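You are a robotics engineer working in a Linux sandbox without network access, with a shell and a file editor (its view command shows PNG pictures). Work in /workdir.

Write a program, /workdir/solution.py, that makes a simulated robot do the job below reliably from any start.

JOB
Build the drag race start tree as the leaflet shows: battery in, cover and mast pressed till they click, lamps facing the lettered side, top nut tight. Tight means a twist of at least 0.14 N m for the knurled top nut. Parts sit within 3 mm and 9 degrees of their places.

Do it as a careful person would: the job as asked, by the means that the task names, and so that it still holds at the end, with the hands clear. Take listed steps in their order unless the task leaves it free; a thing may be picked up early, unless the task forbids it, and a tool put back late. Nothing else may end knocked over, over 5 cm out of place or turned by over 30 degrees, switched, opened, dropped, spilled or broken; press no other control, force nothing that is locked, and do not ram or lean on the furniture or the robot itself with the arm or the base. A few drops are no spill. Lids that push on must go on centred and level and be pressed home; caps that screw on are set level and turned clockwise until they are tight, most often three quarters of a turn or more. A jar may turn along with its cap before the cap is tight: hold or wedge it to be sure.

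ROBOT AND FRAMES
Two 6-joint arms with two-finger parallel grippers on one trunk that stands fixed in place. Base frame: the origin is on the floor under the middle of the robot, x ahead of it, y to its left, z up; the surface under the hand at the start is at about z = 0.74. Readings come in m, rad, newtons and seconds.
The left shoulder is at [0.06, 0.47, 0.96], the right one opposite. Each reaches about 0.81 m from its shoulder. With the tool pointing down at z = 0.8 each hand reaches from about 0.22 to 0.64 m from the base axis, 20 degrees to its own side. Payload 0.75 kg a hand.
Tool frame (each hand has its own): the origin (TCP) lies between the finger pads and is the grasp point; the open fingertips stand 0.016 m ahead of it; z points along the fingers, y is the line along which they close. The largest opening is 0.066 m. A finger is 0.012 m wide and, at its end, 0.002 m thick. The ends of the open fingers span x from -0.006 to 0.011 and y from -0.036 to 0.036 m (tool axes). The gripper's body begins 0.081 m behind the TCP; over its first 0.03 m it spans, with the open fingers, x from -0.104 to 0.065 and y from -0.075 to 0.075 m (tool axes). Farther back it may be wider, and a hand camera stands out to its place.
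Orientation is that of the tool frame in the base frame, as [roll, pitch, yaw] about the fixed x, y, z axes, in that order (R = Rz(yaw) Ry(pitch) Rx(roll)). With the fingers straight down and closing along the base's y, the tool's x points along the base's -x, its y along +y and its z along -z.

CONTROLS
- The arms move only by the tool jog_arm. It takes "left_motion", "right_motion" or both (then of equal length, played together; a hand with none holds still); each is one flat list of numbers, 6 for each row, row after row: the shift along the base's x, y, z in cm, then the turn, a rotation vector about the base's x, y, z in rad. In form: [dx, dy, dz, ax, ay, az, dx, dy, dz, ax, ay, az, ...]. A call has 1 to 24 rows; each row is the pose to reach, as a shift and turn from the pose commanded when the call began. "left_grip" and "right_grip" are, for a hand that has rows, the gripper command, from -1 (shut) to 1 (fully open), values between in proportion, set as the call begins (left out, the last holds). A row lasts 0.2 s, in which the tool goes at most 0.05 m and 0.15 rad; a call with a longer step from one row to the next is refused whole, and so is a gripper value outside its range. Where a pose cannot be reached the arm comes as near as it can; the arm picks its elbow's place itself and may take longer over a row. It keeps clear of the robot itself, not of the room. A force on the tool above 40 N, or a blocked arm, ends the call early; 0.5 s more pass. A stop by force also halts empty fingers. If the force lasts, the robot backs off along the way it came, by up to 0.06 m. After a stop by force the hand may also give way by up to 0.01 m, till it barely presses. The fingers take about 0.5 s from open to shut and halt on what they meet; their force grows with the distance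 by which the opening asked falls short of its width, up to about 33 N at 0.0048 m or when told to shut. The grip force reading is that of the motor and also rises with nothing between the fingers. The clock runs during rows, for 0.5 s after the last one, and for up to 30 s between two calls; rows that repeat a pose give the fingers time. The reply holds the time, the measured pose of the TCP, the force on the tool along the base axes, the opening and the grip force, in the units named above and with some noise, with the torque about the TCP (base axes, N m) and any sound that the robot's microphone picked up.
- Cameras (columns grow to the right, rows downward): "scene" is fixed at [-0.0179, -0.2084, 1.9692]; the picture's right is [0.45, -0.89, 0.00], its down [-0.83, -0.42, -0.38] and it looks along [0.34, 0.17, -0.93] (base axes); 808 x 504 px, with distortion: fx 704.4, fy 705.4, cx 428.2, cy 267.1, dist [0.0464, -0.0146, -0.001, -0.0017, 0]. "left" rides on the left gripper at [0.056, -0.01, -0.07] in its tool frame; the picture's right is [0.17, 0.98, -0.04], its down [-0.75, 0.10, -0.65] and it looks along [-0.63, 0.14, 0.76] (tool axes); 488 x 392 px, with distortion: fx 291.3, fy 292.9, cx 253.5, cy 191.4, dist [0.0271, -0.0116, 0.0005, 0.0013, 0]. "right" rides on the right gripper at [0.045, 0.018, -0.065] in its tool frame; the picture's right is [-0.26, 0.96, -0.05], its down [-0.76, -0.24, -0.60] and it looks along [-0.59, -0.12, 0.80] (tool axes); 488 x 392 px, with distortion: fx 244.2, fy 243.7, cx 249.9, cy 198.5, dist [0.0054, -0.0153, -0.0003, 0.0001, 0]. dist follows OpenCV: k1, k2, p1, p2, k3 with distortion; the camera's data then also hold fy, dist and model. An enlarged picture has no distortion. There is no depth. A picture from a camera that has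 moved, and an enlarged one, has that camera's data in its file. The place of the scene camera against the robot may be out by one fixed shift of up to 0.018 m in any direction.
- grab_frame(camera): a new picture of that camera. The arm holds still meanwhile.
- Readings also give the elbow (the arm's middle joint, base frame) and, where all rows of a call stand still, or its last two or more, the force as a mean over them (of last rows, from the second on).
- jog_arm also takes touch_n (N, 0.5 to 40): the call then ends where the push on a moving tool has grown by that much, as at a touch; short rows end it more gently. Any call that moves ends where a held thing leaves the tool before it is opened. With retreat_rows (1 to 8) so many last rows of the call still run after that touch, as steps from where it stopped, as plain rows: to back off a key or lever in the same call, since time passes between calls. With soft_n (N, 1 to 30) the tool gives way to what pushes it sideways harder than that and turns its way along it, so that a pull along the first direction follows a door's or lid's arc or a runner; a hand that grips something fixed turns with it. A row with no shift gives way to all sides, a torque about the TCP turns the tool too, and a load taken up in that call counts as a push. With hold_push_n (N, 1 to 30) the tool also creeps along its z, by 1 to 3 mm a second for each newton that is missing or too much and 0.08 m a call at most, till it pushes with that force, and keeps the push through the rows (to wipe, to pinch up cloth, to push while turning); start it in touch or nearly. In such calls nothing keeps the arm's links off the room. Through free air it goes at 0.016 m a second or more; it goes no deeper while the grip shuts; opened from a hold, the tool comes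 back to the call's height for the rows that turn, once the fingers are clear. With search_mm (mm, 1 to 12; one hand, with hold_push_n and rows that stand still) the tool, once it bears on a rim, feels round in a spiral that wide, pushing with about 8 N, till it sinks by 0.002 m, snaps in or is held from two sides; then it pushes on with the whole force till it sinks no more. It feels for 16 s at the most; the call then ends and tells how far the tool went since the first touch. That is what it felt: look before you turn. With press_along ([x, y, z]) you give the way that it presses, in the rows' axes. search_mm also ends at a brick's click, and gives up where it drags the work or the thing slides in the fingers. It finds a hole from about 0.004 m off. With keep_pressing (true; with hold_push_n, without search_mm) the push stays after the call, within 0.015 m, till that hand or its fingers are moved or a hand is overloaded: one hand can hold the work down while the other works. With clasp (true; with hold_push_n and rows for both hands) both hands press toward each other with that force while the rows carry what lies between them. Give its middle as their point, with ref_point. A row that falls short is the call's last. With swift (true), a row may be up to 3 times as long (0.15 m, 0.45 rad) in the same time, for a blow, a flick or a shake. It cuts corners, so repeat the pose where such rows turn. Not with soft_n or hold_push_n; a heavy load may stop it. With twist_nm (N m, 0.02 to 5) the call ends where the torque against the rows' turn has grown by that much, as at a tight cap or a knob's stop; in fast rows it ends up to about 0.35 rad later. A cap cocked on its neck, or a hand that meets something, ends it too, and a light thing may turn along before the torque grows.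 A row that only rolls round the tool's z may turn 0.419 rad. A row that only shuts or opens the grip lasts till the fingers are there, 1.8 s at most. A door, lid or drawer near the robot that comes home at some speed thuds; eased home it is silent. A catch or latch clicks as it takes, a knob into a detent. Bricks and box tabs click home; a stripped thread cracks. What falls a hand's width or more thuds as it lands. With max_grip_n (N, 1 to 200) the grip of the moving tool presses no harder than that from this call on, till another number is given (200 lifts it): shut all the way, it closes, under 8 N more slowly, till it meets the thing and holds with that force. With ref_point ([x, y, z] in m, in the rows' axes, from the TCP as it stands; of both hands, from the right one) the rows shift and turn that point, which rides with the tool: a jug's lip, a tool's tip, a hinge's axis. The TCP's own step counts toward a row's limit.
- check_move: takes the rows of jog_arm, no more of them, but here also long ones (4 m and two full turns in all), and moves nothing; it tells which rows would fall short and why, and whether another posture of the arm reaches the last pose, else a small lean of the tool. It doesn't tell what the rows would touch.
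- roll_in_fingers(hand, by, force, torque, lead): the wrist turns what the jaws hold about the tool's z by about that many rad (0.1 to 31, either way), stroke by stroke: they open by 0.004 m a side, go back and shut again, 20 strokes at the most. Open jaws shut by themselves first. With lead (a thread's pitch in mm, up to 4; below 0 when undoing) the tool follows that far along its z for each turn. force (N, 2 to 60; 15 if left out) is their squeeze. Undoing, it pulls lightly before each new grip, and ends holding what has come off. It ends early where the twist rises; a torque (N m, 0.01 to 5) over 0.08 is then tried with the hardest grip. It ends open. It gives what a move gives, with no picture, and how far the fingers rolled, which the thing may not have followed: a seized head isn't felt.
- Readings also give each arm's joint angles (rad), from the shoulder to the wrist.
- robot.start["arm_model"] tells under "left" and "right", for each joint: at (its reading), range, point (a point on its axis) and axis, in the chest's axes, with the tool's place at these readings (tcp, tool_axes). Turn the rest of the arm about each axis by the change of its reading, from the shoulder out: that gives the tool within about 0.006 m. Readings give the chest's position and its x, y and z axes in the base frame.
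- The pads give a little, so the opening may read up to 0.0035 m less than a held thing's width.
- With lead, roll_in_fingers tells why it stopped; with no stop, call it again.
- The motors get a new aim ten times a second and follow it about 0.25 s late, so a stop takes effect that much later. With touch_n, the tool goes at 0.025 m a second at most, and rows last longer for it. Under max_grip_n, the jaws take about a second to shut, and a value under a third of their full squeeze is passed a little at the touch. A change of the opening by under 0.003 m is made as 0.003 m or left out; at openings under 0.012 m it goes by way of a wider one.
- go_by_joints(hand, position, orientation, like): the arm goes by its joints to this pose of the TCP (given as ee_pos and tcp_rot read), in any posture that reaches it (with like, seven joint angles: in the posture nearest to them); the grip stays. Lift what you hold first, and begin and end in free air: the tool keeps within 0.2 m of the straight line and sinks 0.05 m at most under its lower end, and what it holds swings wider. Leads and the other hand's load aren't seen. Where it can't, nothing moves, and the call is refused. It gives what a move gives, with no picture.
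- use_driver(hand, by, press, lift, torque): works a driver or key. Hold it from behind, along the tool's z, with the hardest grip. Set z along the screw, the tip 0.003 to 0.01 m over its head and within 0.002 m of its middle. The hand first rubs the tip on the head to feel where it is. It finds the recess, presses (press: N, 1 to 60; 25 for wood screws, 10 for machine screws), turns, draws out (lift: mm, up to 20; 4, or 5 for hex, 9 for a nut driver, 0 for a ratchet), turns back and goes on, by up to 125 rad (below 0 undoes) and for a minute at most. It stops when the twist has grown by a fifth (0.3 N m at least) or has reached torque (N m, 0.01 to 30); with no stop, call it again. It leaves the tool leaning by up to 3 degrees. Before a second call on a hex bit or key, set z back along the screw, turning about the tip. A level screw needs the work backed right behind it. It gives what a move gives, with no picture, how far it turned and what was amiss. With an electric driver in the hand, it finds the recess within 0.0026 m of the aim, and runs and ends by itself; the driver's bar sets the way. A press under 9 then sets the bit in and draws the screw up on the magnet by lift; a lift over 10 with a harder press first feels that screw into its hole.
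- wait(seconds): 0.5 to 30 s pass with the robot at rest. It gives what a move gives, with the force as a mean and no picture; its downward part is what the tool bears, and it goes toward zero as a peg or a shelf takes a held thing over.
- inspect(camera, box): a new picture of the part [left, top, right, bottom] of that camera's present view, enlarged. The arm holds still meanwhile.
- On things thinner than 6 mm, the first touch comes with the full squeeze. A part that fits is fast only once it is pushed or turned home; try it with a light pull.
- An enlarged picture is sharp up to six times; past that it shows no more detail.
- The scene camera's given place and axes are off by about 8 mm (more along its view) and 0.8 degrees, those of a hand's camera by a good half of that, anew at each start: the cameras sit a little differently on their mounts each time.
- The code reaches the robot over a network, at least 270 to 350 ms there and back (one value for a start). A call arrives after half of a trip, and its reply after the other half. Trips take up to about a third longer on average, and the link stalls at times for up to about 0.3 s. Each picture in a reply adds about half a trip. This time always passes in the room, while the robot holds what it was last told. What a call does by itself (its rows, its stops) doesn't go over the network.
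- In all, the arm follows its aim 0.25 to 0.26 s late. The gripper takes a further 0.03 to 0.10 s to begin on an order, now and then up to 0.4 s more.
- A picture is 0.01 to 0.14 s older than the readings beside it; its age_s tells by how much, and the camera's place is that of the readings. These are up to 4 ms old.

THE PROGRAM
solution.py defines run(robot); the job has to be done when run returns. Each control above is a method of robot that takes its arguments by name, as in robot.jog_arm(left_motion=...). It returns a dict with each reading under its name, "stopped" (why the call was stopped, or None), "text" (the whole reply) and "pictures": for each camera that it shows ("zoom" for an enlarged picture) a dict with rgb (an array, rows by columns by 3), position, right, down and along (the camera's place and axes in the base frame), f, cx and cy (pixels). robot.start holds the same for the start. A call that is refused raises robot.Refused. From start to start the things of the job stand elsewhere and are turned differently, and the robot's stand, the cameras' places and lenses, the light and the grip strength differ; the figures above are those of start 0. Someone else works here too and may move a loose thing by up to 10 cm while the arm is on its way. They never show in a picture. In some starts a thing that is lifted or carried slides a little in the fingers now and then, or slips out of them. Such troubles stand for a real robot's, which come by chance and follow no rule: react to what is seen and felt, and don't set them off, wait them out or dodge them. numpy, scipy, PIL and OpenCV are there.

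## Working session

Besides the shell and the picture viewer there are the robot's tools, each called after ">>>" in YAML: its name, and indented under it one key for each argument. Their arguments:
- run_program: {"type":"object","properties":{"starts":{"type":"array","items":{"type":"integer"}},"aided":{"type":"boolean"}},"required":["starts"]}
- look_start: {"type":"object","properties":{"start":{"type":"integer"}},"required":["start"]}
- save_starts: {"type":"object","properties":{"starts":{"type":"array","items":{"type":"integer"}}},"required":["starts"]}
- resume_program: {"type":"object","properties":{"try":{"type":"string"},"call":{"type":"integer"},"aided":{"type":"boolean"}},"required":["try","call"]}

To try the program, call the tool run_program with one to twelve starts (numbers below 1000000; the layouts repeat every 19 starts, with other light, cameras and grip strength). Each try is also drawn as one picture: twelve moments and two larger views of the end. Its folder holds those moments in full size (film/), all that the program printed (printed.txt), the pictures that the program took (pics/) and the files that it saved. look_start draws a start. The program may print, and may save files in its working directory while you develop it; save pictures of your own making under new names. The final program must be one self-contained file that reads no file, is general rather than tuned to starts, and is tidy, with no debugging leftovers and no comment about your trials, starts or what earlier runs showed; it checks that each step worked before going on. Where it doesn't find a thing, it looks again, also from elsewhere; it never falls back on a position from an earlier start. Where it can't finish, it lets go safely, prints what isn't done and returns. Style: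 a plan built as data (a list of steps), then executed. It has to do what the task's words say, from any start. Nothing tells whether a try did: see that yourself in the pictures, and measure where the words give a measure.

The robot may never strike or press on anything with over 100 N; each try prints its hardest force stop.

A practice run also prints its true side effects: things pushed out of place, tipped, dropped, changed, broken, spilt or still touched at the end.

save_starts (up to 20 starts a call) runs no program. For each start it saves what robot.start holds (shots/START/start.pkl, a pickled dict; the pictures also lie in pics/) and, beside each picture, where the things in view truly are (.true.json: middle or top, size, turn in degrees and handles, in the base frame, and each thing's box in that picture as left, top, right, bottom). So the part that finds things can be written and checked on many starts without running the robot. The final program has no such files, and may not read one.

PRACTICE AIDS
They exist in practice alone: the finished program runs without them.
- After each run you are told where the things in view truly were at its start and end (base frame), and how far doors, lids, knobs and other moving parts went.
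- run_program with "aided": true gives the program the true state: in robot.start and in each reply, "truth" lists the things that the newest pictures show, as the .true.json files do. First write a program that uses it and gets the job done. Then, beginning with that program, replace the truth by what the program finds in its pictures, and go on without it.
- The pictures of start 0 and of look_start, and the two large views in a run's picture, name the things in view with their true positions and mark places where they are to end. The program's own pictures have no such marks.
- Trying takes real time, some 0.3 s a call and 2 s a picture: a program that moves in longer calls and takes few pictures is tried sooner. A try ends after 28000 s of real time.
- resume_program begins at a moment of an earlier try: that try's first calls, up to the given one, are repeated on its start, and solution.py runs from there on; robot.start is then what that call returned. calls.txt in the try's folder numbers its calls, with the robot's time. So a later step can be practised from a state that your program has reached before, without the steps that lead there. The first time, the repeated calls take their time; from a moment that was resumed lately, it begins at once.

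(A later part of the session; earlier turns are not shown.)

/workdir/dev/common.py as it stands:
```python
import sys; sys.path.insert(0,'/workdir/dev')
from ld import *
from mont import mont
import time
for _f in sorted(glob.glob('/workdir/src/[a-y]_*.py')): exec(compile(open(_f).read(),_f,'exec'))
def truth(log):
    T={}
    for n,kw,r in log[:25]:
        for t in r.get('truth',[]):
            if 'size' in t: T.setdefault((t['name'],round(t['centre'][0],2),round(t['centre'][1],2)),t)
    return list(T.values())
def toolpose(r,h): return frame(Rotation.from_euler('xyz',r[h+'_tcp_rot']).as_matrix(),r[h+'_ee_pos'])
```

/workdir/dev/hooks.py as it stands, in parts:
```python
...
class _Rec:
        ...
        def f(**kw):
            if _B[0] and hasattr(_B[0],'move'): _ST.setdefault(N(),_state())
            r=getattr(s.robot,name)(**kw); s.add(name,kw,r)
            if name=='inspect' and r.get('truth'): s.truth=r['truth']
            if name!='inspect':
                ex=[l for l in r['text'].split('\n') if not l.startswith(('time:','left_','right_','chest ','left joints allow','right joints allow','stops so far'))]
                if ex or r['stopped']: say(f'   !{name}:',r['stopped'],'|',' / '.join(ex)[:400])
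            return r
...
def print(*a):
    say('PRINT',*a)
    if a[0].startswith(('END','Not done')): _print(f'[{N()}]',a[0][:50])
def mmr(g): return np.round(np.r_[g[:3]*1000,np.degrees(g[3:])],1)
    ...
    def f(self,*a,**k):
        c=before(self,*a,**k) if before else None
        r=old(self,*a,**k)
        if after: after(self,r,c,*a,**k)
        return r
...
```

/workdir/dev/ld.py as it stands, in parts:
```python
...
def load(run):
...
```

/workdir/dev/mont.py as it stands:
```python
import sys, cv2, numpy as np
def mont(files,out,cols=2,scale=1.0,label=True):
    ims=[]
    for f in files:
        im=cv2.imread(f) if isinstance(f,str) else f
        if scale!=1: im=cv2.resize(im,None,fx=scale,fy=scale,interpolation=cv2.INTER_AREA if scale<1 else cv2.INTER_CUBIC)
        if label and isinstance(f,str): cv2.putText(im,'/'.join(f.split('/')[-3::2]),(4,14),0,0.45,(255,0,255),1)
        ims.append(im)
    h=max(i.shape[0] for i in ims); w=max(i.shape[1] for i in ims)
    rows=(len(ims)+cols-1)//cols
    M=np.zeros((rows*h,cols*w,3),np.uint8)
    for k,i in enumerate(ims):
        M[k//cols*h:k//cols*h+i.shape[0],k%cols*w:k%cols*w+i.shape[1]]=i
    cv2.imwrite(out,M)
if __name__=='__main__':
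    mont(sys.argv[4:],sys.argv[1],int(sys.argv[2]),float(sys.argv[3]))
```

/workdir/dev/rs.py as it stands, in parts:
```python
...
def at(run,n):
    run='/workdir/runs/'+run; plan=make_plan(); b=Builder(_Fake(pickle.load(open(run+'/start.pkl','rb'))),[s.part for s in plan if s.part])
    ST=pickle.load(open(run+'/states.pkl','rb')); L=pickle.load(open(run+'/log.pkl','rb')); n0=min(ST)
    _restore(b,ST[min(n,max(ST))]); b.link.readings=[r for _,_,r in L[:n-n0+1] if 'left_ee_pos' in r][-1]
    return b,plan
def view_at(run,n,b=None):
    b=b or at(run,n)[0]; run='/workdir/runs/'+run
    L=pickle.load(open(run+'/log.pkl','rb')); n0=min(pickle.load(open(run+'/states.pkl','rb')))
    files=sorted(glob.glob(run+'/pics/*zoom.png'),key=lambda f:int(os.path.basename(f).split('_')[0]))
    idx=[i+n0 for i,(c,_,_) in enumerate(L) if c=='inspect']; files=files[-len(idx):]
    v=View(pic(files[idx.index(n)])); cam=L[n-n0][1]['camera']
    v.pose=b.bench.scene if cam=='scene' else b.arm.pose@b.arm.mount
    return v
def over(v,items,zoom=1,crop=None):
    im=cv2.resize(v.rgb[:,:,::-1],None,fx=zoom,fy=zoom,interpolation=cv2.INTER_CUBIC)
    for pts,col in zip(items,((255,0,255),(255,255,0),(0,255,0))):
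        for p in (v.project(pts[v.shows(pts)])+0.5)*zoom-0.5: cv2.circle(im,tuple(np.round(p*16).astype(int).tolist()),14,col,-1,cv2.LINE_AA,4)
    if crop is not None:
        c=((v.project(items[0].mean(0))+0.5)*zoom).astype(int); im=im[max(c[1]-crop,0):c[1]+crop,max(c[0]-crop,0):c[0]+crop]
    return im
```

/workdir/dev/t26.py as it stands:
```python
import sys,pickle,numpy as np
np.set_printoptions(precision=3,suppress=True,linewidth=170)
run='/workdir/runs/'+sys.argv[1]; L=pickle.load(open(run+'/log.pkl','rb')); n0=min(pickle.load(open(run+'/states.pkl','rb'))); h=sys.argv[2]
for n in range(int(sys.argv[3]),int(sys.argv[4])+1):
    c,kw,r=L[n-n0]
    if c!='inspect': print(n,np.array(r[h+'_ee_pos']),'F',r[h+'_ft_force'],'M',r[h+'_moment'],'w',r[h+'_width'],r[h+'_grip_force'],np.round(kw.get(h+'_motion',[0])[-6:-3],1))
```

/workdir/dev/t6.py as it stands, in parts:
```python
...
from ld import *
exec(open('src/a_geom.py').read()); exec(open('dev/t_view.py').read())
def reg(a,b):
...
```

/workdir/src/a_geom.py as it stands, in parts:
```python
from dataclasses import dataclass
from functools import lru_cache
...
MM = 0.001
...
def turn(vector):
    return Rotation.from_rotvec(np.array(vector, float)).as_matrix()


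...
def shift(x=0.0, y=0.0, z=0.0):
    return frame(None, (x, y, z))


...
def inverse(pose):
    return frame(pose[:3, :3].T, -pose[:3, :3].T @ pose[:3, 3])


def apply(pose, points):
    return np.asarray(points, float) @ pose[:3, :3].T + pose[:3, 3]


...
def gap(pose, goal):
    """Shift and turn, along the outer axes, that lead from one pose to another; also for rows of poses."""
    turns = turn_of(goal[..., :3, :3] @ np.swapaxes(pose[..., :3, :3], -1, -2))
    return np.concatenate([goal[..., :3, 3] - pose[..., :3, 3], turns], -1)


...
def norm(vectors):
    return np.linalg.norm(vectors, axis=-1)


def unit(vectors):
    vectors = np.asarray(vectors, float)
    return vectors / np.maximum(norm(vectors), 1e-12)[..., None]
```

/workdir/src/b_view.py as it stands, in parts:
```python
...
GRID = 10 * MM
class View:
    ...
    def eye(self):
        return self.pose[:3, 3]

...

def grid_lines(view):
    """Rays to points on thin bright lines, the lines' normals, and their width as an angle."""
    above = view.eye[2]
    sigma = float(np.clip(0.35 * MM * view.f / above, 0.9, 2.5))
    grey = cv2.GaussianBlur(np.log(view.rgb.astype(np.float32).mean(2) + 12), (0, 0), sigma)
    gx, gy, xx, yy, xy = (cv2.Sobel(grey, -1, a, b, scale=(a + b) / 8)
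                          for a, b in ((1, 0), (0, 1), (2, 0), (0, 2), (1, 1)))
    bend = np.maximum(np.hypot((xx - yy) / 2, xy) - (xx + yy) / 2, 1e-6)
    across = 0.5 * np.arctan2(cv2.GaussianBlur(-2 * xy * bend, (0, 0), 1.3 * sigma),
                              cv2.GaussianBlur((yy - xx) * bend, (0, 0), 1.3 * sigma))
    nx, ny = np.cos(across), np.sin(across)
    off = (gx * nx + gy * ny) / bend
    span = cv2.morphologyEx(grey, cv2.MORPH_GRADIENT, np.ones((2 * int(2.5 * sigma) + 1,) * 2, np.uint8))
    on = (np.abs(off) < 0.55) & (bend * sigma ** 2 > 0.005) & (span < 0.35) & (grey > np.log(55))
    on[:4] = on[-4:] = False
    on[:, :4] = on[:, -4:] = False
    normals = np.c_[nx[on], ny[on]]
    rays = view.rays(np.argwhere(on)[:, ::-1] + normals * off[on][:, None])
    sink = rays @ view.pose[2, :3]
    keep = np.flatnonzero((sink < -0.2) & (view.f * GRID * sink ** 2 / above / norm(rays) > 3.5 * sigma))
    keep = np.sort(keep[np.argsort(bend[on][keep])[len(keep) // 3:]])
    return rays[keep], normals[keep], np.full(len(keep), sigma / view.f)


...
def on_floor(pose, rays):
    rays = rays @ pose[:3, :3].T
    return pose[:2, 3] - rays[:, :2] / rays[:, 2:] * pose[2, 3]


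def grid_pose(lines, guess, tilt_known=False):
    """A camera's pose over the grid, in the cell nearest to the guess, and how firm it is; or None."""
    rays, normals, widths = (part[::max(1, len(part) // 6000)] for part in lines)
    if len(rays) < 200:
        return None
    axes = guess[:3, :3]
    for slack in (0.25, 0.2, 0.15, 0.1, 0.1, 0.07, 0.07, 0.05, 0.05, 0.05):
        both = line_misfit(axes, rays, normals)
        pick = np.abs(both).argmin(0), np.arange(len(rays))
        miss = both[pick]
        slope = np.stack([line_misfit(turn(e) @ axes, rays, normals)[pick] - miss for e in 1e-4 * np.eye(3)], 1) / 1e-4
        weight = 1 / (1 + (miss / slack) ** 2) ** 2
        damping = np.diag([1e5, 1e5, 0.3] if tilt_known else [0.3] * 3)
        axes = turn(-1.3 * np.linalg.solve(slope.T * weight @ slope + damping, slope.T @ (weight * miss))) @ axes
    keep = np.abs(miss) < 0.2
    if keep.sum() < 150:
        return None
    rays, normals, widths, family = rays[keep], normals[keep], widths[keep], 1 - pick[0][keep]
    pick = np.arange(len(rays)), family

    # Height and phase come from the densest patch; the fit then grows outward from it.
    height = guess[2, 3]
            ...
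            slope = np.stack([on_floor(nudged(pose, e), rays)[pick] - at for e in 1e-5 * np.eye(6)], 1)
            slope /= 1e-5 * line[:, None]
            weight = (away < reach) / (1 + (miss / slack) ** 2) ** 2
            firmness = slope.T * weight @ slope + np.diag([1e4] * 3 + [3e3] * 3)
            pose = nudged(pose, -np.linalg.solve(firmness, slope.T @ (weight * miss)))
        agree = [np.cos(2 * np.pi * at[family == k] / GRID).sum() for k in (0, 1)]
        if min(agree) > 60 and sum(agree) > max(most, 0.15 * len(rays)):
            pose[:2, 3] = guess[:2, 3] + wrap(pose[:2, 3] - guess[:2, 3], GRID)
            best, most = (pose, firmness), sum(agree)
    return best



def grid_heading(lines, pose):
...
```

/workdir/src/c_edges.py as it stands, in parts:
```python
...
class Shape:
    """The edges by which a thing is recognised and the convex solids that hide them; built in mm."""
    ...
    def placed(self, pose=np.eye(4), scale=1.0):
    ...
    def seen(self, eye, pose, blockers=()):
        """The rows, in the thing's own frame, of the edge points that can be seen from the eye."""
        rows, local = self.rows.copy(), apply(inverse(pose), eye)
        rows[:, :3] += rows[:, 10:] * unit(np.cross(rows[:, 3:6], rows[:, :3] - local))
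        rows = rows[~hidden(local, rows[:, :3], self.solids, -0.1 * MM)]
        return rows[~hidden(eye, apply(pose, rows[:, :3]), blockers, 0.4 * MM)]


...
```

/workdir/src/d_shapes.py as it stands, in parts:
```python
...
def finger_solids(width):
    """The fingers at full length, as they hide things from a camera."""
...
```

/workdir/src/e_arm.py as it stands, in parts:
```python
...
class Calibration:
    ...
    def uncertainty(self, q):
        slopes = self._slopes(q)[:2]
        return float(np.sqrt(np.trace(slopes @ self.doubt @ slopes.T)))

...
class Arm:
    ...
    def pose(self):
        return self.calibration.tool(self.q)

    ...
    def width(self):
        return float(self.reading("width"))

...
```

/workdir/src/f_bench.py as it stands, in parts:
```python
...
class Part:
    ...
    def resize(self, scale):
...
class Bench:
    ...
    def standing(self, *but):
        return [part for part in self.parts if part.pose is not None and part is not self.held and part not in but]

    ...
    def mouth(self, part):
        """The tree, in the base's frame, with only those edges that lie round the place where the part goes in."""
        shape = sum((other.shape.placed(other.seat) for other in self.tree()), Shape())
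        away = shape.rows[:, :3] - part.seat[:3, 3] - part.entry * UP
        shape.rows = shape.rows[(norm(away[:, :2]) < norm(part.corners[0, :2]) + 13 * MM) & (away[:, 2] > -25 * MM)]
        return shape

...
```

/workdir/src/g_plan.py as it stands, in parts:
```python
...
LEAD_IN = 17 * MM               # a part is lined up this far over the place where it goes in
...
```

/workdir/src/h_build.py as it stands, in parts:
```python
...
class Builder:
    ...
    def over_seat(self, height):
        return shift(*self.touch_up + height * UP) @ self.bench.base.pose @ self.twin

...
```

View /workdir/runs/025_start6/dbg_0011_find.jpg

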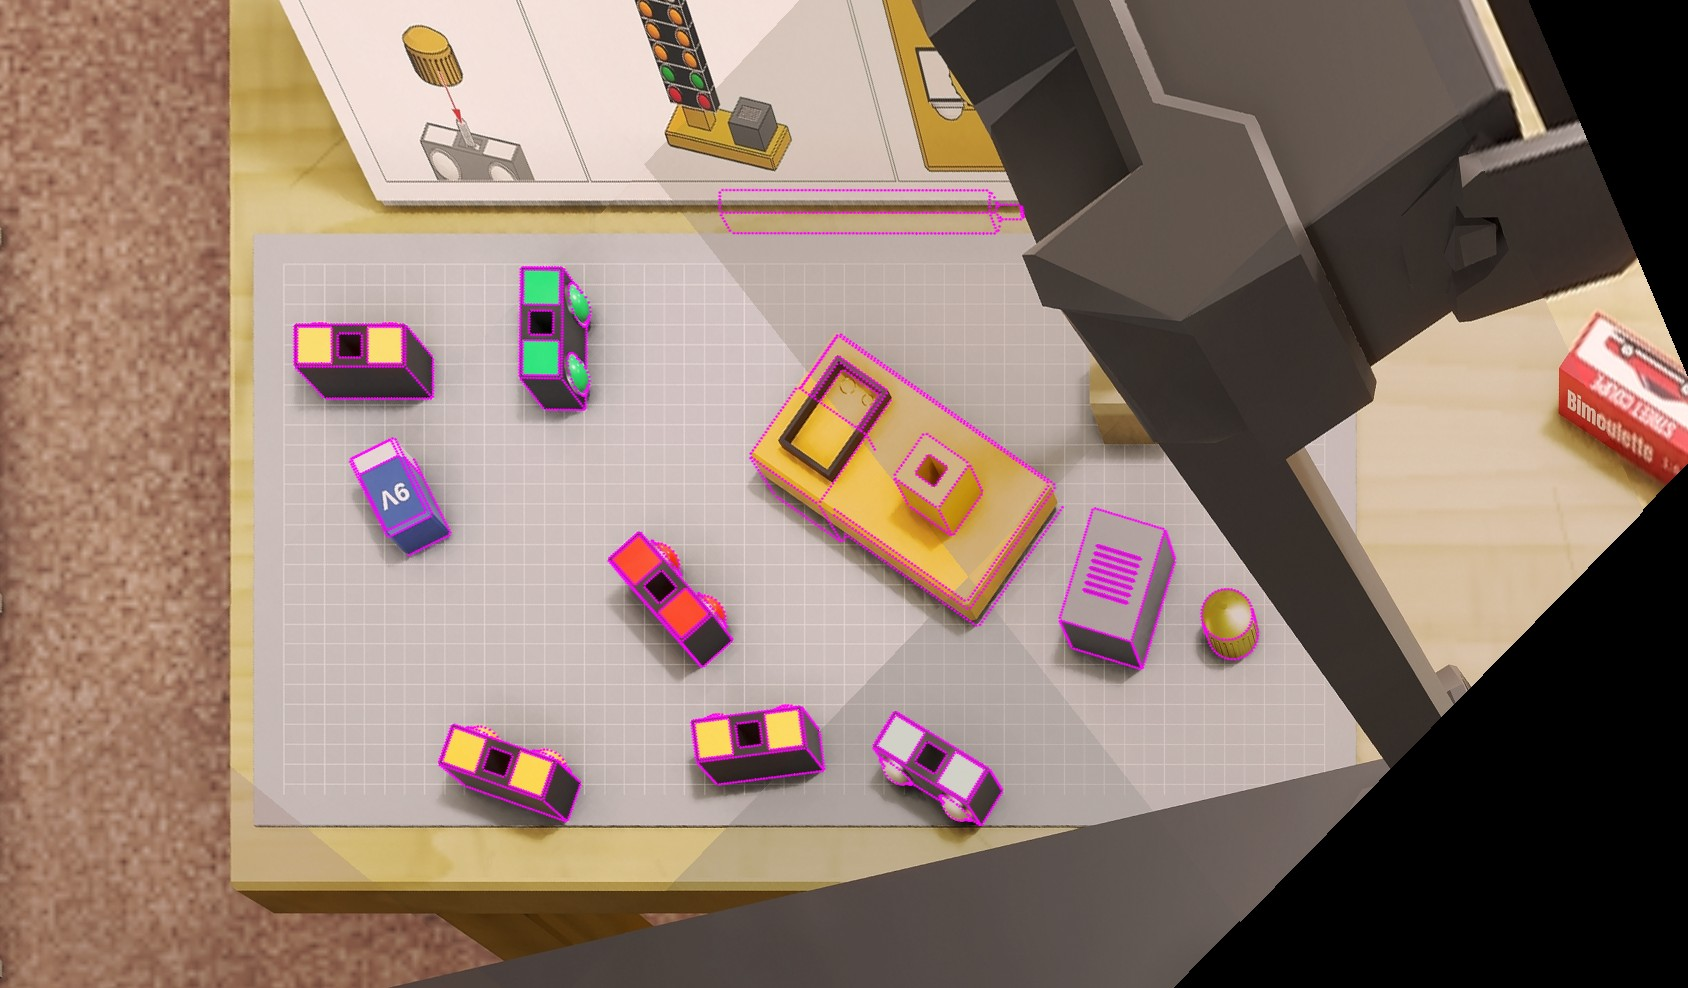

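```bash
cd /workdir && cat > dev/t31.py <<'EOF'
exec(open('dev/rs.py').read())
np.set_printoptions(precision=3,suppress=True)
for s in list(range(19))+[100,101,102,103]:
    st=pickle.load(open(f'shots/{s}/start.pkl','rb')); p=st['pictures']['scene']; print(s,s%19,np.round(p['position'],2),round(p['f']),p['rgb'].shape[:2],end=' | ' if s%2==0 else '\n')
L=pickle.load(open('runs/025_start6/log.pkl','rb')); ims=[]
for n,(c,kw,r) in enumerate(L):
    if c=='inspect' and kw['camera']=='left' and n>17:
        b,_=at('025_start6',n-1); v=view_at('025_start6',n,b); f=grid_pose(grid_lines(v),v.pose)
        print(n,len(grid_lines(v)[0]),None if f is None else mmr(gap(v.pose,f[0])),b.arm.calibration.uncertainty(b.arm.q))
        th=sum((p.shape.placed(p.pose) for p in b.bench.standing()),Shape()); ims.append(cv2.resize(over(v,[th.seen(v.eye,np.eye(4))[:,:3]]),None,fx=.7,fy=.7))
cv2.imwrite('tmp/a.png',np.hstack(ims))
EOF
python3 dev/t31.py
```

```text
0 0 [-0.02 -0.21  1.97] 704 (504, 808) | 1 1 [ 0.07 -0.31  1.66] 684 (504, 808)
2 2 [ 0.16 -0.14  1.68] 463 (504, 808) | 3 3 [0.17 0.06 1.68] 563 (504, 808)
4 4 [0.19 0.58 1.5 ] 670 (504, 808) | 5 5 [0.2  0.08 1.71] 677 (504, 808)
6 6 [-0.22 -0.41  1.54] 697 (504, 808) | 7 7 [0.3  0.06 1.66] 688 (504, 808)
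8 8 [ 0.18 -0.12  1.65] 665 (504, 808) | 9 9 [0.19 0.17 1.69] 555 (504, 808)
10 10 [ 0.12 -0.39  1.97] 690 (504, 808) | 11 11 [ 0.24 -0.13  1.66] 602 (504, 808)
12 12 [ 0.16 -0.1   1.66] 581 (504, 808) | 13 13 [ 0.05 -0.32  1.66] 602 (504, 808)
14 14 [ 0.04 -0.1   1.62] 704 (504, 808) | 15 15 [0.04 0.02 1.67] 616 (504, 808)
16 16 [ 0.06 -0.2   1.65] 568 (504, 808) | 17 17 [-0.06 -0.25  1.98] 704 (504, 808)
18 18 [0.08 0.14 1.66] 659 (504, 808) | 100 5 [ 0.13 -0.27  1.73] 497 (504, 808) | 101 6 [0.09 0.05 1.81] 579 (504, 808)
102 7 [ 0.16 -0.09  1.68] 615 (504, 808) | 103 8 [0.23 0.28 1.64] 658 (504, 808)
18 17784 None 0.031242102323330447
20 16080 None 0.03142896067162457
22 16193 None 0.031372432920334786
```

View /workdir/tmp/a.png

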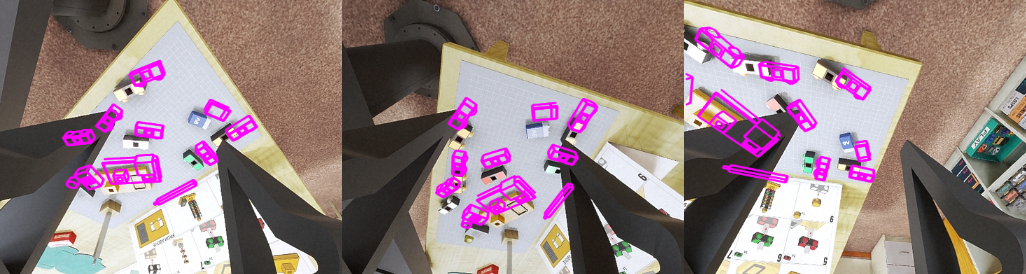

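```bash
cd /workdir && cat > dev/t31.py <<'EOF'
exec(open('dev/rs.py').read())
np.set_printoptions(precision=3,suppress=True)
L=pickle.load(open('runs/025_start6/log.pkl','rb')); ims=[]
for n in (18,20,22):
    b,_=at('025_start6',n-1); v=view_at('025_start6',n,b); ln=grid_lines(v); xy=on_floor(v.pose,ln[0])
    keep=((xy>b.bench.low)&(xy<b.bench.high)).all(1); f=grid_pose([p[keep] for p in ln],v.pose)
    print(n,keep.sum(),None if f is None else mmr(gap(v.pose,f[0])),v.size,v.f,v.eye)
    im=v.rgb[:,:,::-1].copy(); ims.append(im.copy()); px=(ln[0][:,:2]*v.f+v.centre).round().astype(int); im[px[:,1],px[:,0]]=(255,0,0); im[px[keep,1],px[keep,0]]=(0,0,255); ims.append(im)
cv2.imwrite('tmp/a.png',np.hstack(ims[2:4]))
EOF
python3 dev/t31.py
```

```text
18 3016 [-3.4  0.1  2.6  2.8 -1.6 -2. ] [488 392] 251.0 [0.292 0.154 0.325]
20 2906 [-2.9 -2.3  7.2  3.3 -1.1 -2.4] [488 392] 251.0 [0.368 0.232 0.295]
22 3247 [ 4.7  2.7 -1.3  2.4 -2.  -2.1] [488 392] 251.0 [0.224 0.053 0.309]
```

View /workdir/tmp/a.png

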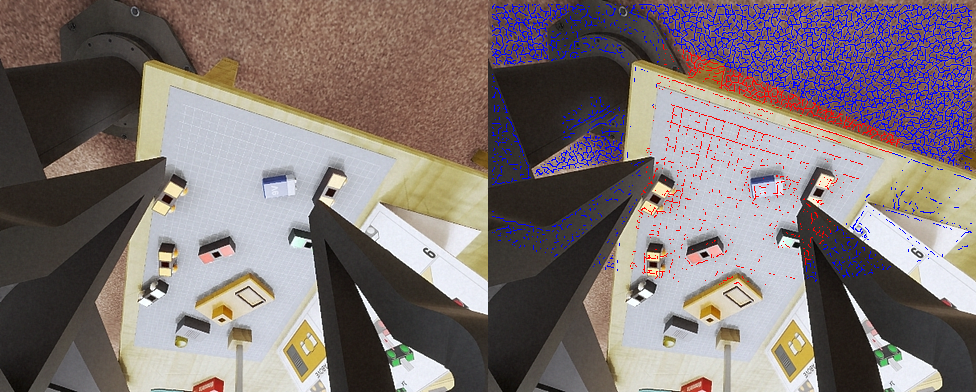

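```bash
cd /workdir && dev/tq 025_start5 195 275 | grep -e 'refit base' -e mouth -e learn -e PRINT | tail -14; dev/tq 025_start4 470 490; ls runs/025_start5/dbg_027* runs/025_start4/dbg_048*; python3 dev/mont.py tmp/a.png 3 0.7 runs/025_start5/dbg_0273_refit_base.jpg runs/025_start4/dbg_0487_onmast.jpg runs/025_start4/dbg_0487_mouth.jpg
```

```text
[206] refit base True 0.84/1328 [-0.1 0.1 -0. -0. 0. -0.]
[213] learn [1.2 0.2 -0.4 -0.1 0.1 0.] unc 1.9
[222] learn [-0.3 -0.1 0.5 -0. -0.3 0.2] unc 1.3
[228] learn [-0. 0.7 -0.4 0.1 0.1 -0.1] unc 0.8
[235] learn [-0.6 0. -0.4 -0.1 -0.2 -0.1] unc 0.6
[244] learn [-0.3 -0.5 0.8 0.2 -0.1 0.1] unc 0.5
[245] refit base True 0.90/674 [0. 0.2 -0. -0. 0. -0.3]
[245] mouth 0.91/11 [0.2 1.2 -0.]
[259] learn [0. -0.3 -0.5 -0. 0.1 -0.1] unc 0.4
[260] refit base True 0.80/1405 [0.2 -0.3 -0. 0. -0. 0.2]
[264] learn [-0.5 1.4 0.1 -0. -0. 0.2] unc 1.0
[272] learn [0.4 -0.2 -0.4 0.2 0.4 -0.2] unc 1.0
[273] refit base False 0.94/10 [0. 0. 0. 0. 0. 0.]
[273] PRINT slide on lamp pod 3 (amber): the base is not where it was
[470] !jog_arm: None | stops so far: 1, the hardest at 40 N
[471] !jog_arm: None | stops so far: 1, the hardest at 40 N
[472] !jog_arm: None | stops so far: 1, the hardest at 40 N
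[473] !jog_arm: None | stops so far: 1, the hardest at 40 N
[474] !jog_arm: None | stops so far: 1, the hardest at 40 N
[475] !jog_arm: None | stops so far: 1, the hardest at 40 N
[476] !jog_arm: None | stops so far: 1, the hardest at 40 N
[477] !jog_arm: None | stops so far: 1, the hardest at 40 N
[478] !jog_arm: None | stops so far: 1, the hardest at 40 N
[479] !jog_arm: None | stops so far: 1, the hardest at 40 N
[479] TWIST -0.02 idle 0.11 
[480] !jog_arm: None | stops so far: 1, the hardest at 40 N
[481] !jog_arm: None | stops so far: 1, the hardest at 40 N
[482] !jog_arm: None | stops so far: 1, the hardest at 40 N
[483] !jog_arm: None | stops so far: 1, the hardest at 40 N
[484] !jog_arm: None | stops so far: 1, the hardest at 40 N
[485] !jog_arm: None | stops so far: 1, the hardest at 40 N
[486] learn [-2.2 -1.4 0.9 0.4 -0.6 0.1] unc 0.5
[487] refit base True 0.59/1184 [-0.9 -0.9 0. 0. -0. 0.5]
[487] mouth 0.91/266 [-0.3 -0.1 0.1]
[487] ONMAST nut 0.24/129 0.30/123 0.41/119 0.42/115 None
[487] PRINT screw the top nut tight: the nut is not on the stud
[488] !jog_arm: None | stops so far: 1, the hardest at 40 N
[488] PICK nut right w26 tilt0 cost1.0
[489] !jog_arm: None | stops so far: 1, the hardest at 40 N
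[490] !jog_arm: None | stops so far: 1, the hardest at 40 N
runs/025_start4/dbg_0487_mouth.jpg
runs/025_start4/dbg_0487_onmast.jpg
runs/025_start4/dbg_0487_refit_base.jpg
runs/025_start5/dbg_0273_held.jpg
runs/025_start5/dbg_0273_refit_base.jpg
```

View /workdir/tmp/a.png

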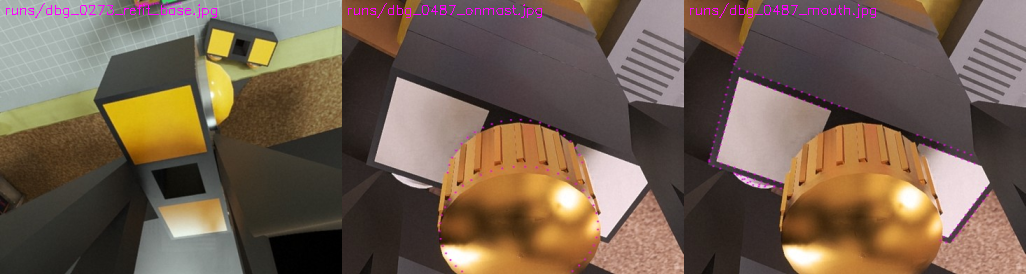

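```bash
cd /workdir && sed -i "s/grep -v -e 'press 0'/grep -v -e 'stops so far' -e 'press 0'/" dev/tq; dev/tq 025_start4 435 480; cat > dev/t31.py <<'EOF'
exec(open('dev/rs.py').read())
np.set_printoptions(precision=3,suppress=True)
b,_=at('025_start5',272); v=view_at('025_start5',272,b); arm=b.arm; part=b.bench.held
print(arm.mount, arm.load[:3,3], arm.q)
m=b.bench.mouth(part); im=over(v,[apply(b.bench.base.pose,m.rows[:,:3])])
print(mmr(gap(b.over_seat(part.entry+LEAD_IN)@inverse(arm.load),arm.pose)))
tool=b.over_seat(part.entry+LEAD_IN)@inverse(arm.load); in_hand = finger_solids(arm.width) + part.shape.placed(arm.load)
for x in (0,-12,-24,-36,-48,-60):
  print([round(m.seen((p@arm.mount)[:3,3],b.bench.base.pose,in_hand.placed(p,1.08).solids)[:,9].sum()) for p in [shift(*np.array([x,y])*MM@unit(tool[:2,:2].T))@tool for y in (0,-15,15,-30,30)]])
ims=[im]
L=pickle.load(open('runs/025_start4/log.pkl','rb'))
for n in [n for n in range(440,470) if L[n][0]=='inspect'][-2:]: ims.append(view_at('025_start4',n).rgb[:,:,::-1])
cv2.imwrite('tmp/a.png',np.hstack(ims))
EOF
python3 dev/t31.py
```

```text
[436] home_in 2 calls [0.4 0. -1.5 -0.1 0.5 0.2]
[440] picked w 26.5
[442] learn [-0.9 -0.1 -0.4 -0. 0. 0.1] unc 0.6
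[442] held nut 0.86/53 [0.4 -0.1 -0.1 -0. 0.4 -0.]
[448] learn [-0.6 0.2 0. -0. 0. -0.1] unc 0.5
[448] refit nut True 0.96/62 [3. 0.5 0. 0. 0. 10.9]
[448] PICK nut right w26 tilt0 cost1.6
[452] learn [0.3 0.4 -0.1 -0.1 0.2 0.1] unc 0.4
[452] refit nut True 0.87/65 [-0.3 -0.1 0. -0. -0. 5.5]
[454] home_in 1 calls [-0.3 0.6 -0.3 -0.1 0.2 -0.2]
[458] picked w 25.9
[460] learn [-0.4 -0.4 0.5 0.1 -0.3 -0.1] unc 0.4
[461] held nut 0.78/104 [-0.6 -0.2 1. 1.4 -1.6 0.]
[461] refit base True 0.71/744 [-0.5 -0.2 -0. -0. -0. -0.3]
[461] mouth 0.83/522 [-0. 0.1 -0.5]
[467] home_in 5 calls [0.4 0.1 -0.8 0.1 -0.1 0.]
[468] lower [-0.1 0.6 7.3 0.1 -0.2 0.1] F [1.5 3.6 7.4] w 25.9
[469] press 9 [0.2 0.4 7.3 0. -0.3 0.1] F [-0.3 -2.7 11.9] w 25.9
[479] TWIST -0.02 idle 0.11 
[[-0.222 -0.815 -0.535  0.04 ]
 [ 0.973 -0.153 -0.17   0.016]
 [ 0.057 -0.558  0.828 -0.062]
 [ 0.     0.     0.     1.   ]] [ 0.007 -0.     0.025] [ 0.792  0.575  1.195  0.185  1.493 -2.214]
[-36.9  -2.4   1.1   0.1  -0.2  -0.4]
[0, 13, 0, 76, 0]
[0, 32, 0, 75, 8]
[30, 68, 31, 73, 58]
[76, 75, 72, 76, 74]
[77, 77, 75, 77, 75]
[78, 78, 75, 78, 74]
```

View /workdir/tmp/a.png

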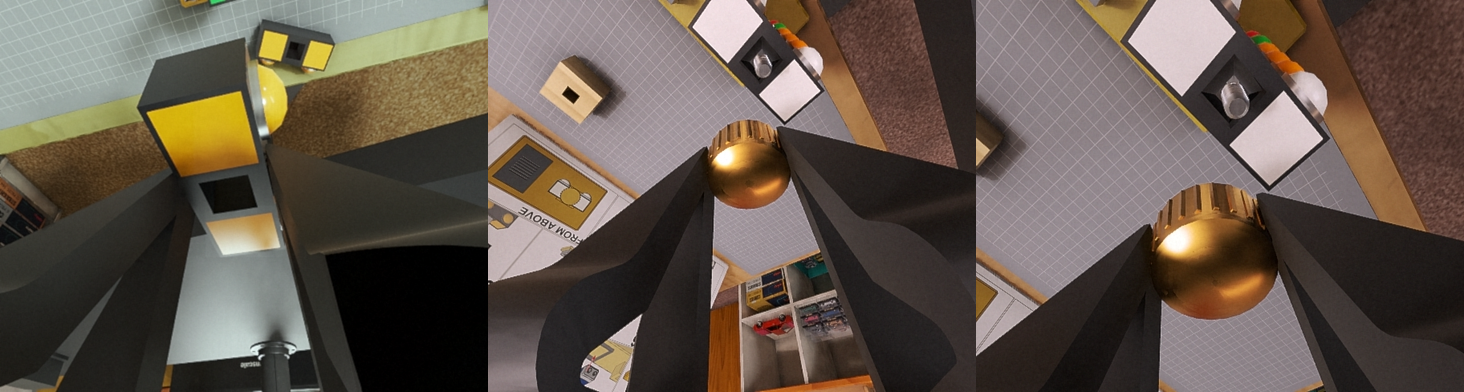

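```bash
cd /workdir && dev/tq 025_start4 488 503; python3 dev/t26.py 025_start4 right 468 482 | cut -c1-110; cat > dev/t31.py <<'EOF'
exec(open('dev/rs.py').read())
L=pickle.load(open('runs/025_start4/log.pkl','rb')); ims=[]
for n in [n for n in range(484,500) if L[n][0]=='inspect']: ims.append(view_at('025_start4',n).rgb[:,:,::-1]); print(n)
cv2.imwrite('tmp/a.png',np.hstack(ims))
EOF
python3 dev/t31.py
```

```text
[488] PICK nut right w26 tilt0 cost1.0
[491] learn [-0.9 -2.1 -1.7 0.5 -0.3 -0.2] unc 0.4
[491] refit nut True 0.89/66 [0.2 0.3 0. 0. 0. 0.2]
[495] home_in 3 calls [-0.6 -0.4 0.4 -0.1 0.1 0.3]
[499] picked w 26.1
[500] PRINT screw the top nut tight: the right arm was stopped: stopped in row 6 (right hand): the held thing left the tool
[502] SEARCH
468 [ 0.298 -0.028  0.949] F [1.5, 3.6, 7.4] M [-0.31, -0.21, 0.04] w 0.0259 24.2 [ 0. -0. -1.]
469 [ 0.298 -0.028  0.949] F [-0.3, -2.7, 11.9] M [-0.1, -0.11, 0.09] w 0.0259 24.0 [ 0.  -0.2 -1.1]
470 [ 0.298 -0.028  0.949] F [-0.8, -4.5, 11.5] M [0.18, -0.09, 0.1] w 0.0259 24.2 [0. 0. 0.]
471 [ 0.298 -0.027  0.949] F [-2.6, -4.3, 11.4] M [0.22, -0.05, 0.12] w 0.0257 24.1 [0. 0. 0.]
472 [ 0.298 -0.027  0.948] F [-2.0, -4.0, 12.2] M [0.13, -0.01, 0.09] w 0.0257 23.7 [0. 0. 0.]
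473 [ 0.298 -0.027  0.948] F [2.3, 4.7, 16.7] M [0.0, 0.07, 0.12] w 0.0259 23.8 [0. 0. 0.]
474 [ 0.298 -0.027  0.948] F [3.3, 4.6, 13.7] M [0.22, 0.05, 0.14] w 0.0259 23.7 [0. 0. 0.]
475 [ 0.298 -0.027  0.948] F [1.6, 0.7, 13.4] M [0.27, -0.02, 0.11] w 0.0259 24.3 [0. 0. 0.]
476 [ 0.298 -0.027  0.947] F [4.5, 7.3, 14.3] M [0.21, -0.05, 0.11] w 0.0259 23.2 [0. 0. 0.]
477 [ 0.298 -0.027  0.947] F [5.9, 7.7, 13.2] M [0.15, -0.05, 0.12] w 0.0259 24.3 [0. 0. 0.]
478 [ 0.299 -0.027  0.947] F [-2.9, -5.0, 8.6] M [0.28, -0.4, 0.09] w 0.0259 24.0 [0. 0. 0.]
479 [ 0.299 -0.027  0.947] F [-0.3, -0.2, 11.0] M [0.16, -0.04, 0.09] w 0.0259 24.0 [0. 0. 0.]
480 [ 0.299 -0.026  0.947] F [1.6, 3.4, 3.1] M [-0.34, -0.19, -0.12] w 0.0259 24.2 [0.4 0.4 1.9]
481 [ 0.299 -0.027  0.947] F [-2.4, -4.0, -0.9] M [0.12, -0.09, -0.02] w 0.0479 0.1 [0. 0. 0.]
482 [ 0.298 -0.025  0.947] F [0.2, 0.7, -0.6] M [-0.06, 0.1, -0.13] w 0.0479 0.0 [-0.  0. -0.]
486
487
491
```

View /workdir/tmp/a.png

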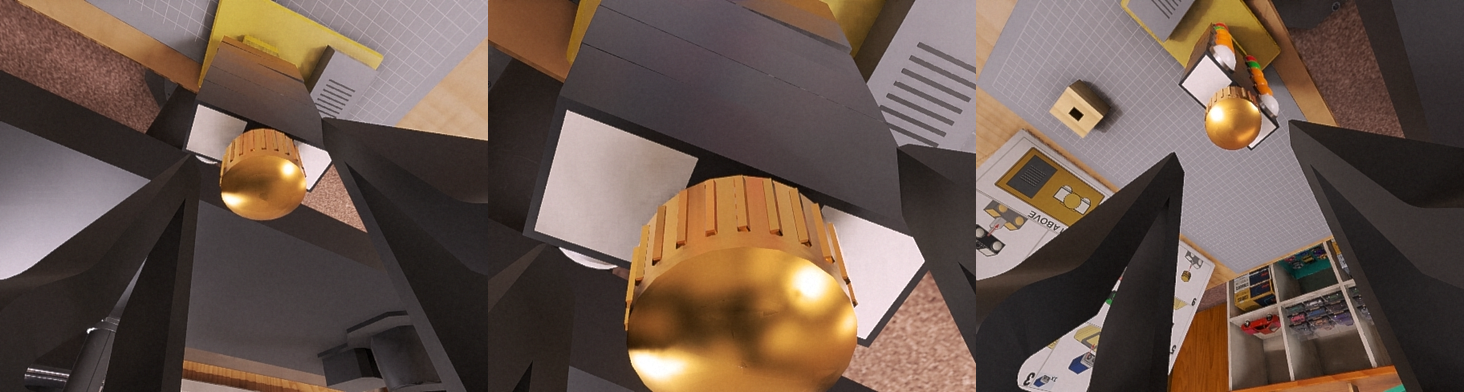

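```bash
cd /workdir && cp -r src tmp/src_025 && cat > dev/ed.py <<'EOF'
# tiny edit helper: sub(file, old, new); between(file, start, end, new) replaces from start up to (not incl.) end
def sub(f,old,new):
    f='/workdir/'+f; s=open(f).read(); assert s.count(old)==1,(f,s.count(old),old[:60]); open(f,'w').write(s.replace(old,new))
def between(f,a,b,new):
    f='/workdir/'+f; s=open(f).read(); assert s.count(a)==1,(f,s.count(a),a); i=s.index(a); j=len(s) if b is None else s.index(b,i+1); open(f,'w').write(s[:i]+new+s[j:]); return s[i:j]
EOF
python3 - <<'EOF'
exec(open('/workdir/dev/ed.py').read())
sub('src/a_geom.py','from dataclasses import dataclass','from dataclasses import dataclass, replace')
sub('src/b_view.py','''def grid_lines(view):
    """Rays to points on thin bright lines, the lines' normals, and their width as an angle."""''','''def grid_lines(view, low=-np.inf, high=np.inf):
    """Rays to points on thin bright lines in a rectangle of the table, the lines' normals, and their angular width."""''')
sub('src/b_view.py','''    sink = rays @ view.pose[2, :3]
    keep = np.flatnonzero((sink < -0.2) & (view.f * GRID * sink ** 2 / above / norm(rays) > 3.5 * sigma))
''','''    sink, places = rays @ view.pose[2, :3], on_floor(view.pose, rays)
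    keep = np.flatnonzero((sink < -0.2) & (view.f * GRID * sink ** 2 / above / norm(rays) > 3.5 * sigma)
                          & ((places > low) & (places < high)).all(1))
''')
sub('src/b_view.py','''def grid_pose(lines, guess, tilt_known=False):
    """A camera's pose over the grid, in the cell nearest to the guess, and how firm it is; or None."""''','''def grid_pose(lines, guess):
    """A camera's pose over the grid, in the cell nearest to the guess; None if no grid is seen."""''')
sub('src/b_view.py','''        damping = np.diag([1e5, 1e5, 0.3] if tilt_known else [0.3] * 3)
        axes = turn(-1.3 * np.linalg.solve(slope.T * weight @ slope + damping,''','''        axes = turn(-1.3 * np.linalg.solve(slope.T * weight @ slope + 0.3 * np.eye(3),''')
sub('src/b_view.py','''            best, most = (pose, firmness), sum(agree)
    return best


''','''            best, most = pose, sum(agree)
    return best

''')
EOF
grep -h -o -E '(refit|held|SEAT) [a-z ]+(True|False)? [0-9./ ]+' runs/025*/trace.txt | python3 -c "
import sys,re,collections,numpy as np
D=collections.defaultdict(list)
for l in sys.stdin:
    k=re.sub('(red|green|amber) ','',re.match(r'[A-Za-z ]+',l).group()); v=[(float(a),int(b)) for a,b in re.findall(r'([0-9.]+)/([0-9]+)',l)]; D[k].append(max(v))
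for k,v in sorted(D.items()): print(k,len(v),sorted(v)[:5],'mincount',min(c for _,c in v))
"; grep -h cand runs/025*/trace.txt | grep '^\[1\?.\]' | cut -c6-80 | sort | awk '{k=$2$3; if($2=="red")next; print}' | tr '\n' ';'
```

```text
SEAT battery  3 [(0.7, 375), (0.8, 360), (0.84, 331)] mincount 331
SEAT cover  3 [(0.93, 609), (0.93, 613), (0.96, 613)] mincount 609
SEAT mast  2 [(0.85, 488), (0.87, 464)] mincount 464
SEAT pod  7 [(0.89, 383), (0.89, 486), (0.89, 511), (0.9, 386), (0.92, 387)] mincount 383
SEAT white pod  1 [(0.94, 583)] mincount 583
held base  2 [(0.86, 352), (0.87, 339)] mincount 339
held battery  10 [(0.26, 172), (0.71, 298), (0.72, 320), (0.76, 319), (0.82, 302)] mincount 145
held cover  4 [(0.89, 294), (0.94, 588), (0.95, 596), (0.99, 598)] mincount 294
held mast  3 [(0.8, 274), (0.84, 351), (0.86, 253)] mincount 253
held nut  2 [(0.78, 104), (0.86, 53)] mincount 53
held pod  9 [(0.87, 508), (0.87, 509), (0.88, 227), (0.89, 511), (0.9, 508)] mincount 227
held white pod  3 [(0.83, 264), (0.93, 267), (0.94, 513)] mincount 264
refit base False  3 [(0.42, 283), (0.42, 456), (0.94, 10)] mincount 10
refit base True  41 [(0.51, 931), (0.52, 928), (0.53, 1481), (0.55, 159), (0.56, 936)] mincount 97
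refit battery True  12 [(0.58, 180), (0.64, 188), (0.69, 180), (0.81, 188), (0.83, 188)] mincount 165
refit cover True  5 [(0.82, 280), (0.88, 322), (0.91, 302), (0.92, 359), (0.97, 320)] mincount 280
refit mast True  3 [(0.78, 204), (0.78, 244), (0.84, 241)] mincount 204
refit nut True  4 [(0.85, 63), (0.87, 65), (0.89, 66), (0.96, 62)] mincount 62
refit pod False  1 [(0.05, 277)] mincount 277
refit pod True  12 [(0.62, 290), (0.77, 319), (0.82, 303), (0.82, 308), (0.82, 308)] mincount 285
refit white pod True  5 [(0.81, 290), (0.84, 306), (0.85, 310), (0.91, 298), (0.92, 311)] mincount 290
  cand base 0.75/522;  cand base 0.82/519;  cand base 0.84/521;  cand base 0.90/522 0.56/522;  cand base 0.91/522 0.55/522;  cand base 0.94/522;  cand battery 0.76/189;  cand battery 0.88/188;  cand battery 0.89/188;  cand battery 0.91/188;  cand battery 0.91/188;  cand battery 0.92/188;  cand cover 0.88/360;  cand cover 0.90/359;  cand cover 0.92/360;  cand cover 0.94/359;  cand cover 0.95/333;  cand cover 0.96/359;  cand mast 0.57/277;  cand mast holder 0.52/142;  cand mast holder 0.88/171 0.64/72;  cand mast holder 0.91/171;  cand mast holder 0.92/142;  cand mast holder 0.94/171 0.53/140;  cand mast holder 0.97/172 0.70/147 0.57/144 0.54/137;  cand nut 0.88/74;  cand nut 0.90/74;  cand nut 0.90/75;  cand nut 0.92/74;  cand nut 0.93/74 0.54/30;  cand nut 0.95/74 0.57/28;
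```

```bash
cd /workdir && for s in 0 4 5; do echo == $s; dev/tq 025_start$s 0 600 | grep -E 'battery|PRINT|pod (False|True 0.6)|base True 0.5' | head -24 | cut -c1-120; done; dev/tq 025_start4 107 135 | grep -v learn
```

```text
== 0
[15] cand battery 0.89/188
[41] CARRY battery [-110.7 -5.7 -0. -0. 0. 155.6]
[41] PICK battery right w48 tilt11L cost16.2
[43] refit battery True 0.58/180 [0.3 -0.5 -0. 0. 0. 0.6]
[54] held battery 0.26/172 0.25/172 [0. 0. 0. 0. 0. 0.]
[60] refit battery True 0.69/180 [-2.3 1.6 -0. -0. 0. 0.1]
[60] ===== lay the battery in its bay t=161
[61] PICK battery right w26 tilt0 cost1.2
[64] refit battery True 0.83/188 [-0.2 0. 0. 0. -0. -0.4]
[78] held battery 0.83/315 [-0.3 -0.2 0.2 0. 0.1 -0.2]
[98] refit base True 0.52/928 [-0.8 -1.1 0. -0. 0. 0.2]
[98] SEAT battery 0.80/360 0.62/369 [-0.2 0.2 0.8 0.1 1.4 -0.7]
[141] refit base True 0.55/159 [0.7 0.9 0. -0. -0. -0.2]
[183] PRINT press the mast in till it clicks: the right arm was stopped: stopped in row 4 (right hand): the held thing l
[198] PRINT press the mast in till it clicks: no way was found to bring the mast within reach
[198] PRINT press the mast in till it clicks: no way was found to bring the mast within reach
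[198] PRINT press the mast in till it clicks: no way was found to bring the mast within reach
[198] PRINT press the mast in till it clicks: no way was found to bring the mast within reach
[198] PRINT press the mast in till it clicks: no way was found to bring the mast within reach
[198] PRINT Not done: press the mast in till it clicks; slide on lamp pod 1 (red); slide on lamp pod 2 (green); slide on
[198] PRINT END real 479 s cpu 39 s pics 50
== 4
[17] cand battery 0.91/188
[43] CARRY battery [54.6 -72.6 0. -0. 0. -122.2]
[43] PICK battery right w26 tilt0 cost4.4
[46] refit battery True 0.90/165 [-0. 0. -0. 0. 0. 0.1]
[57] held battery 0.85/148 [-0.2 -0.1 0. 0.1 0.6 -0.]
[63] refit battery True 0.85/165 [-0.8 -1.3 -0. -0. -0. 0.4]
[78] PRINT bring the base within reach: the left arm was stopped: stopped in row 4 (left hand): the force on the tool pa
[87] ===== lay the battery in its bay t=230
[88] PICK battery right w26 tilt0 cost1.7
[95] refit battery True 0.86/165 [-0. 0. -0. -0. 0. 0.1]
[107] held battery 0.71/298 [-3.2 -0.3 -0.2 0.6 -7.4 0.4]
[119] held battery 0.89/300 [2.4 0. 0.7 -0. 6.2 -0.2]
[131] SEAT battery 0.84/331 0.61/333 [-0.1 0.5 0. -0.1 -0.3 -0.1]
[264] refit base True 0.58/1274 [0.3 -0.2 0. 0. -0. 0.5]
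[269] refit amber pod True 0.61/284 0.62/290 [-2.9 5.9 0. -0. 0. 170.5]
[269] PRINT slide on lamp pod 3 (amber): the amber pod lies otherwise than it seemed
[272] PRINT slide on lamp pod 3 (amber): the amber pod lies otherwise than it seemed
[319] refit base True 0.56/936 [-0.4 -0.6 0. 0. -0. 0.7]
[356] refit base True 0.51/931 [0.7 0.6 0. -0. -0. 1.1]
[372] refit base True 0.53/1481 [0.1 0. 0. -0. 0. -0.2]
[487] refit base True 0.59/1184 [-0.9 -0.9 0. 0. -0. 0.5]
[487] PRINT screw the top nut tight: the nut is not on the stud
[500] PRINT screw the top nut tight: the right arm was stopped: stopped in row 6 (right hand): the held thing left the t
[512] PRINT screw the top nut tight: no way was found to bring the nut within reach
== 5
[17] cand battery 0.91/188
[44] ===== lay the battery in its bay t=108
[44] CARRY battery [-111.3 -153. 0. -0. -0. -10.]
[44] PICK battery left w26 tilt0 cost3.2
[50] refit battery True 0.81/188 [0.1 -0.1 -0. 0. 0. 0.1]
[60] held battery 0.84/155 [0.2 0.2 -1.1 0.1 -0.3 0.6]
[66] refit battery True 0.83/188 [-1.4 0.9 0. 0. -0. 0.3]
[66] PICK battery right w26 tilt0 cost1.4
[73] refit battery True 0.64/188 [-0. -0.1 0. -0. -0. -1.]
[85] held battery 0.72/320 [1.1 0.5 -1.1 -2.4 1.5 -0.2]
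[106] held battery 0.76/319 [-2.9 -0.3 2. 0.6 -6.7 0.1]
[119] SEAT battery 0.70/375 0.56/373 [0.1 0.4 0.4 0. -1.4 -0.4]
[273] PRINT slide on lamp pod 3 (amber): the base is not where it was
[291] PRINT slide on lamp pod 3 (amber): the base was not found
[308] PRINT slide on lamp pod 3 (amber): the base was not found
[325] PRINT slide on lamp pod 3 (amber): the base was not found
[342] PRINT slide on lamp pod 3 (amber): the base was not found
[359] PRINT slide on lamp pod 3 (amber): the base was not found
[359] PRINT Not done: slide on lamp pod 3 (amber); slide on lamp pod 4 (amber); slide on lamp pod 5 (amber); slide on la
[361] PRINT END real 1589 s cpu 409 s pics 119
[107] held battery 0.71/298 [-3.2 -0.3 -0.2 0.6 -7.4 0.4]
[107] refit base True 0.81/300 [0.1 -0.1 -0. 0. 0. -0.1]
[107] mouth 0.85/249 [0. -0. -0.1]
[111] home_in 3 calls [-0. -0.2 -1.7 0. 0.1 0.3]
[112] lower [-0.6 -0.5 4. 0.1 0.2 0.1] F [2.3 -0.8 11.6] w 26.6
[113] WIGGLE [-0.6 -0.5 4. 0. 0.2 -0.] F [1. 1.2 7.6] w 26.6
[114] WIGGLE [-0.7 -0.5 3.7 0.1 0.1 -0.2] F [-0.1 -1.5 8.1] w 26.6
[119] held battery 0.89/300 [2.4 0. 0.7 -0. 6.2 -0.2]
[119] refit base True 0.80/425 [0. 0.1 -0. 0. -0. 0.1]
[119] mouth 0.82/317 [-0. -0. -0.2]
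[123] home_in 3 calls [0.2 -0.4 1.7 0. -0.1 -0.1]
[124] lower [0.1 0.2 2. -0. -0. -0.2] F [-0.3 -2.9 7.6] w 26.6
[125] lower [0.3 0.4 1.5 0.1 -0.1 -0.2] F [-0.4 -3.4 11.4] w 26.6
[126] press 6 [0. -0. 0.1 0.1 -0.1 -0.2] F [2.9 2.7 9.6] w 26.6
[131] refit base True 0.63/824 [0. 0.1 -0. -0. -0. -0.1]
[131] SEAT battery 0.84/331 0.61/333 [-0.1 0.5 0. -0.1 -0.3 -0.1]
[131] ===== press the cover on till it clicks t=353
[132] PICK cover right w39 tilt0 cost1.6
[135] refit cover True 0.97/320 [0. -0.3 -0. 0. -0. 0.2]
```

```bash
cd /workdir && dev/tq 025_start4 264 278 | grep -v home_in; python3 dev/mont.py tmp/a.png 3 0.85 runs/025_start4/dbg_0269_refit_amber_pod.jpg runs/025_start4/dbg_0107_held.jpg runs/025_start4/dbg_0356_refit_base.jpg runs/025_start0/dbg_0043_refit_battery.jpg runs/025_start0/dbg_0054_held.jpg runs/025_start5/dbg_0073_refit_battery.jpg runs/025_start5/dbg_0085_held.jpg runs/025_start0/dbg_0098_refit_base.jpg runs/025_start0/dbg_0141_refit_base.jpg
```

```text
[264] refit base True 0.58/1274 [0.3 -0.2 0. 0. -0. 0.5]
[264] SEAT green pod 0.92/387 0.92/387 [0.1 0. 0.2 0.1 -0.1 0.3]
[264] ===== slide on lamp pod 3 (amber) t=673
[265] PICK amber pod left w22 tilt0 cost1.9
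[269] learn [0.1 0.2 -0.8 0.1 0.2 0.] unc 1.1
[269] refit amber pod True 0.61/284 0.62/290 [-2.9 5.9 0. -0. 0. 170.5]
[269] PRINT slide on lamp pod 3 (amber): the amber pod lies otherwise than it seemed
[270] PICK amber pod left w22 tilt0 cost1.8
[272] learn [0.3 0.7 0.2 -0. -0.1 0.1] unc 0.8
[272] refit amber pod True 0.72/315 0.82/308 [-0.4 0.2 0. 0. 0. 178.8]
[272] PRINT slide on lamp pod 3 (amber): the amber pod lies otherwise than it seemed
[273] PICK amber pod left w22 tilt0 cost1.9
[275] learn [-0.3 -0.1 0.1 0. 0. -0.] unc 0.6
[275] refit amber pod True 0.82/303 0.73/319 [0. 0. 0. 0. 0. 0.]
```

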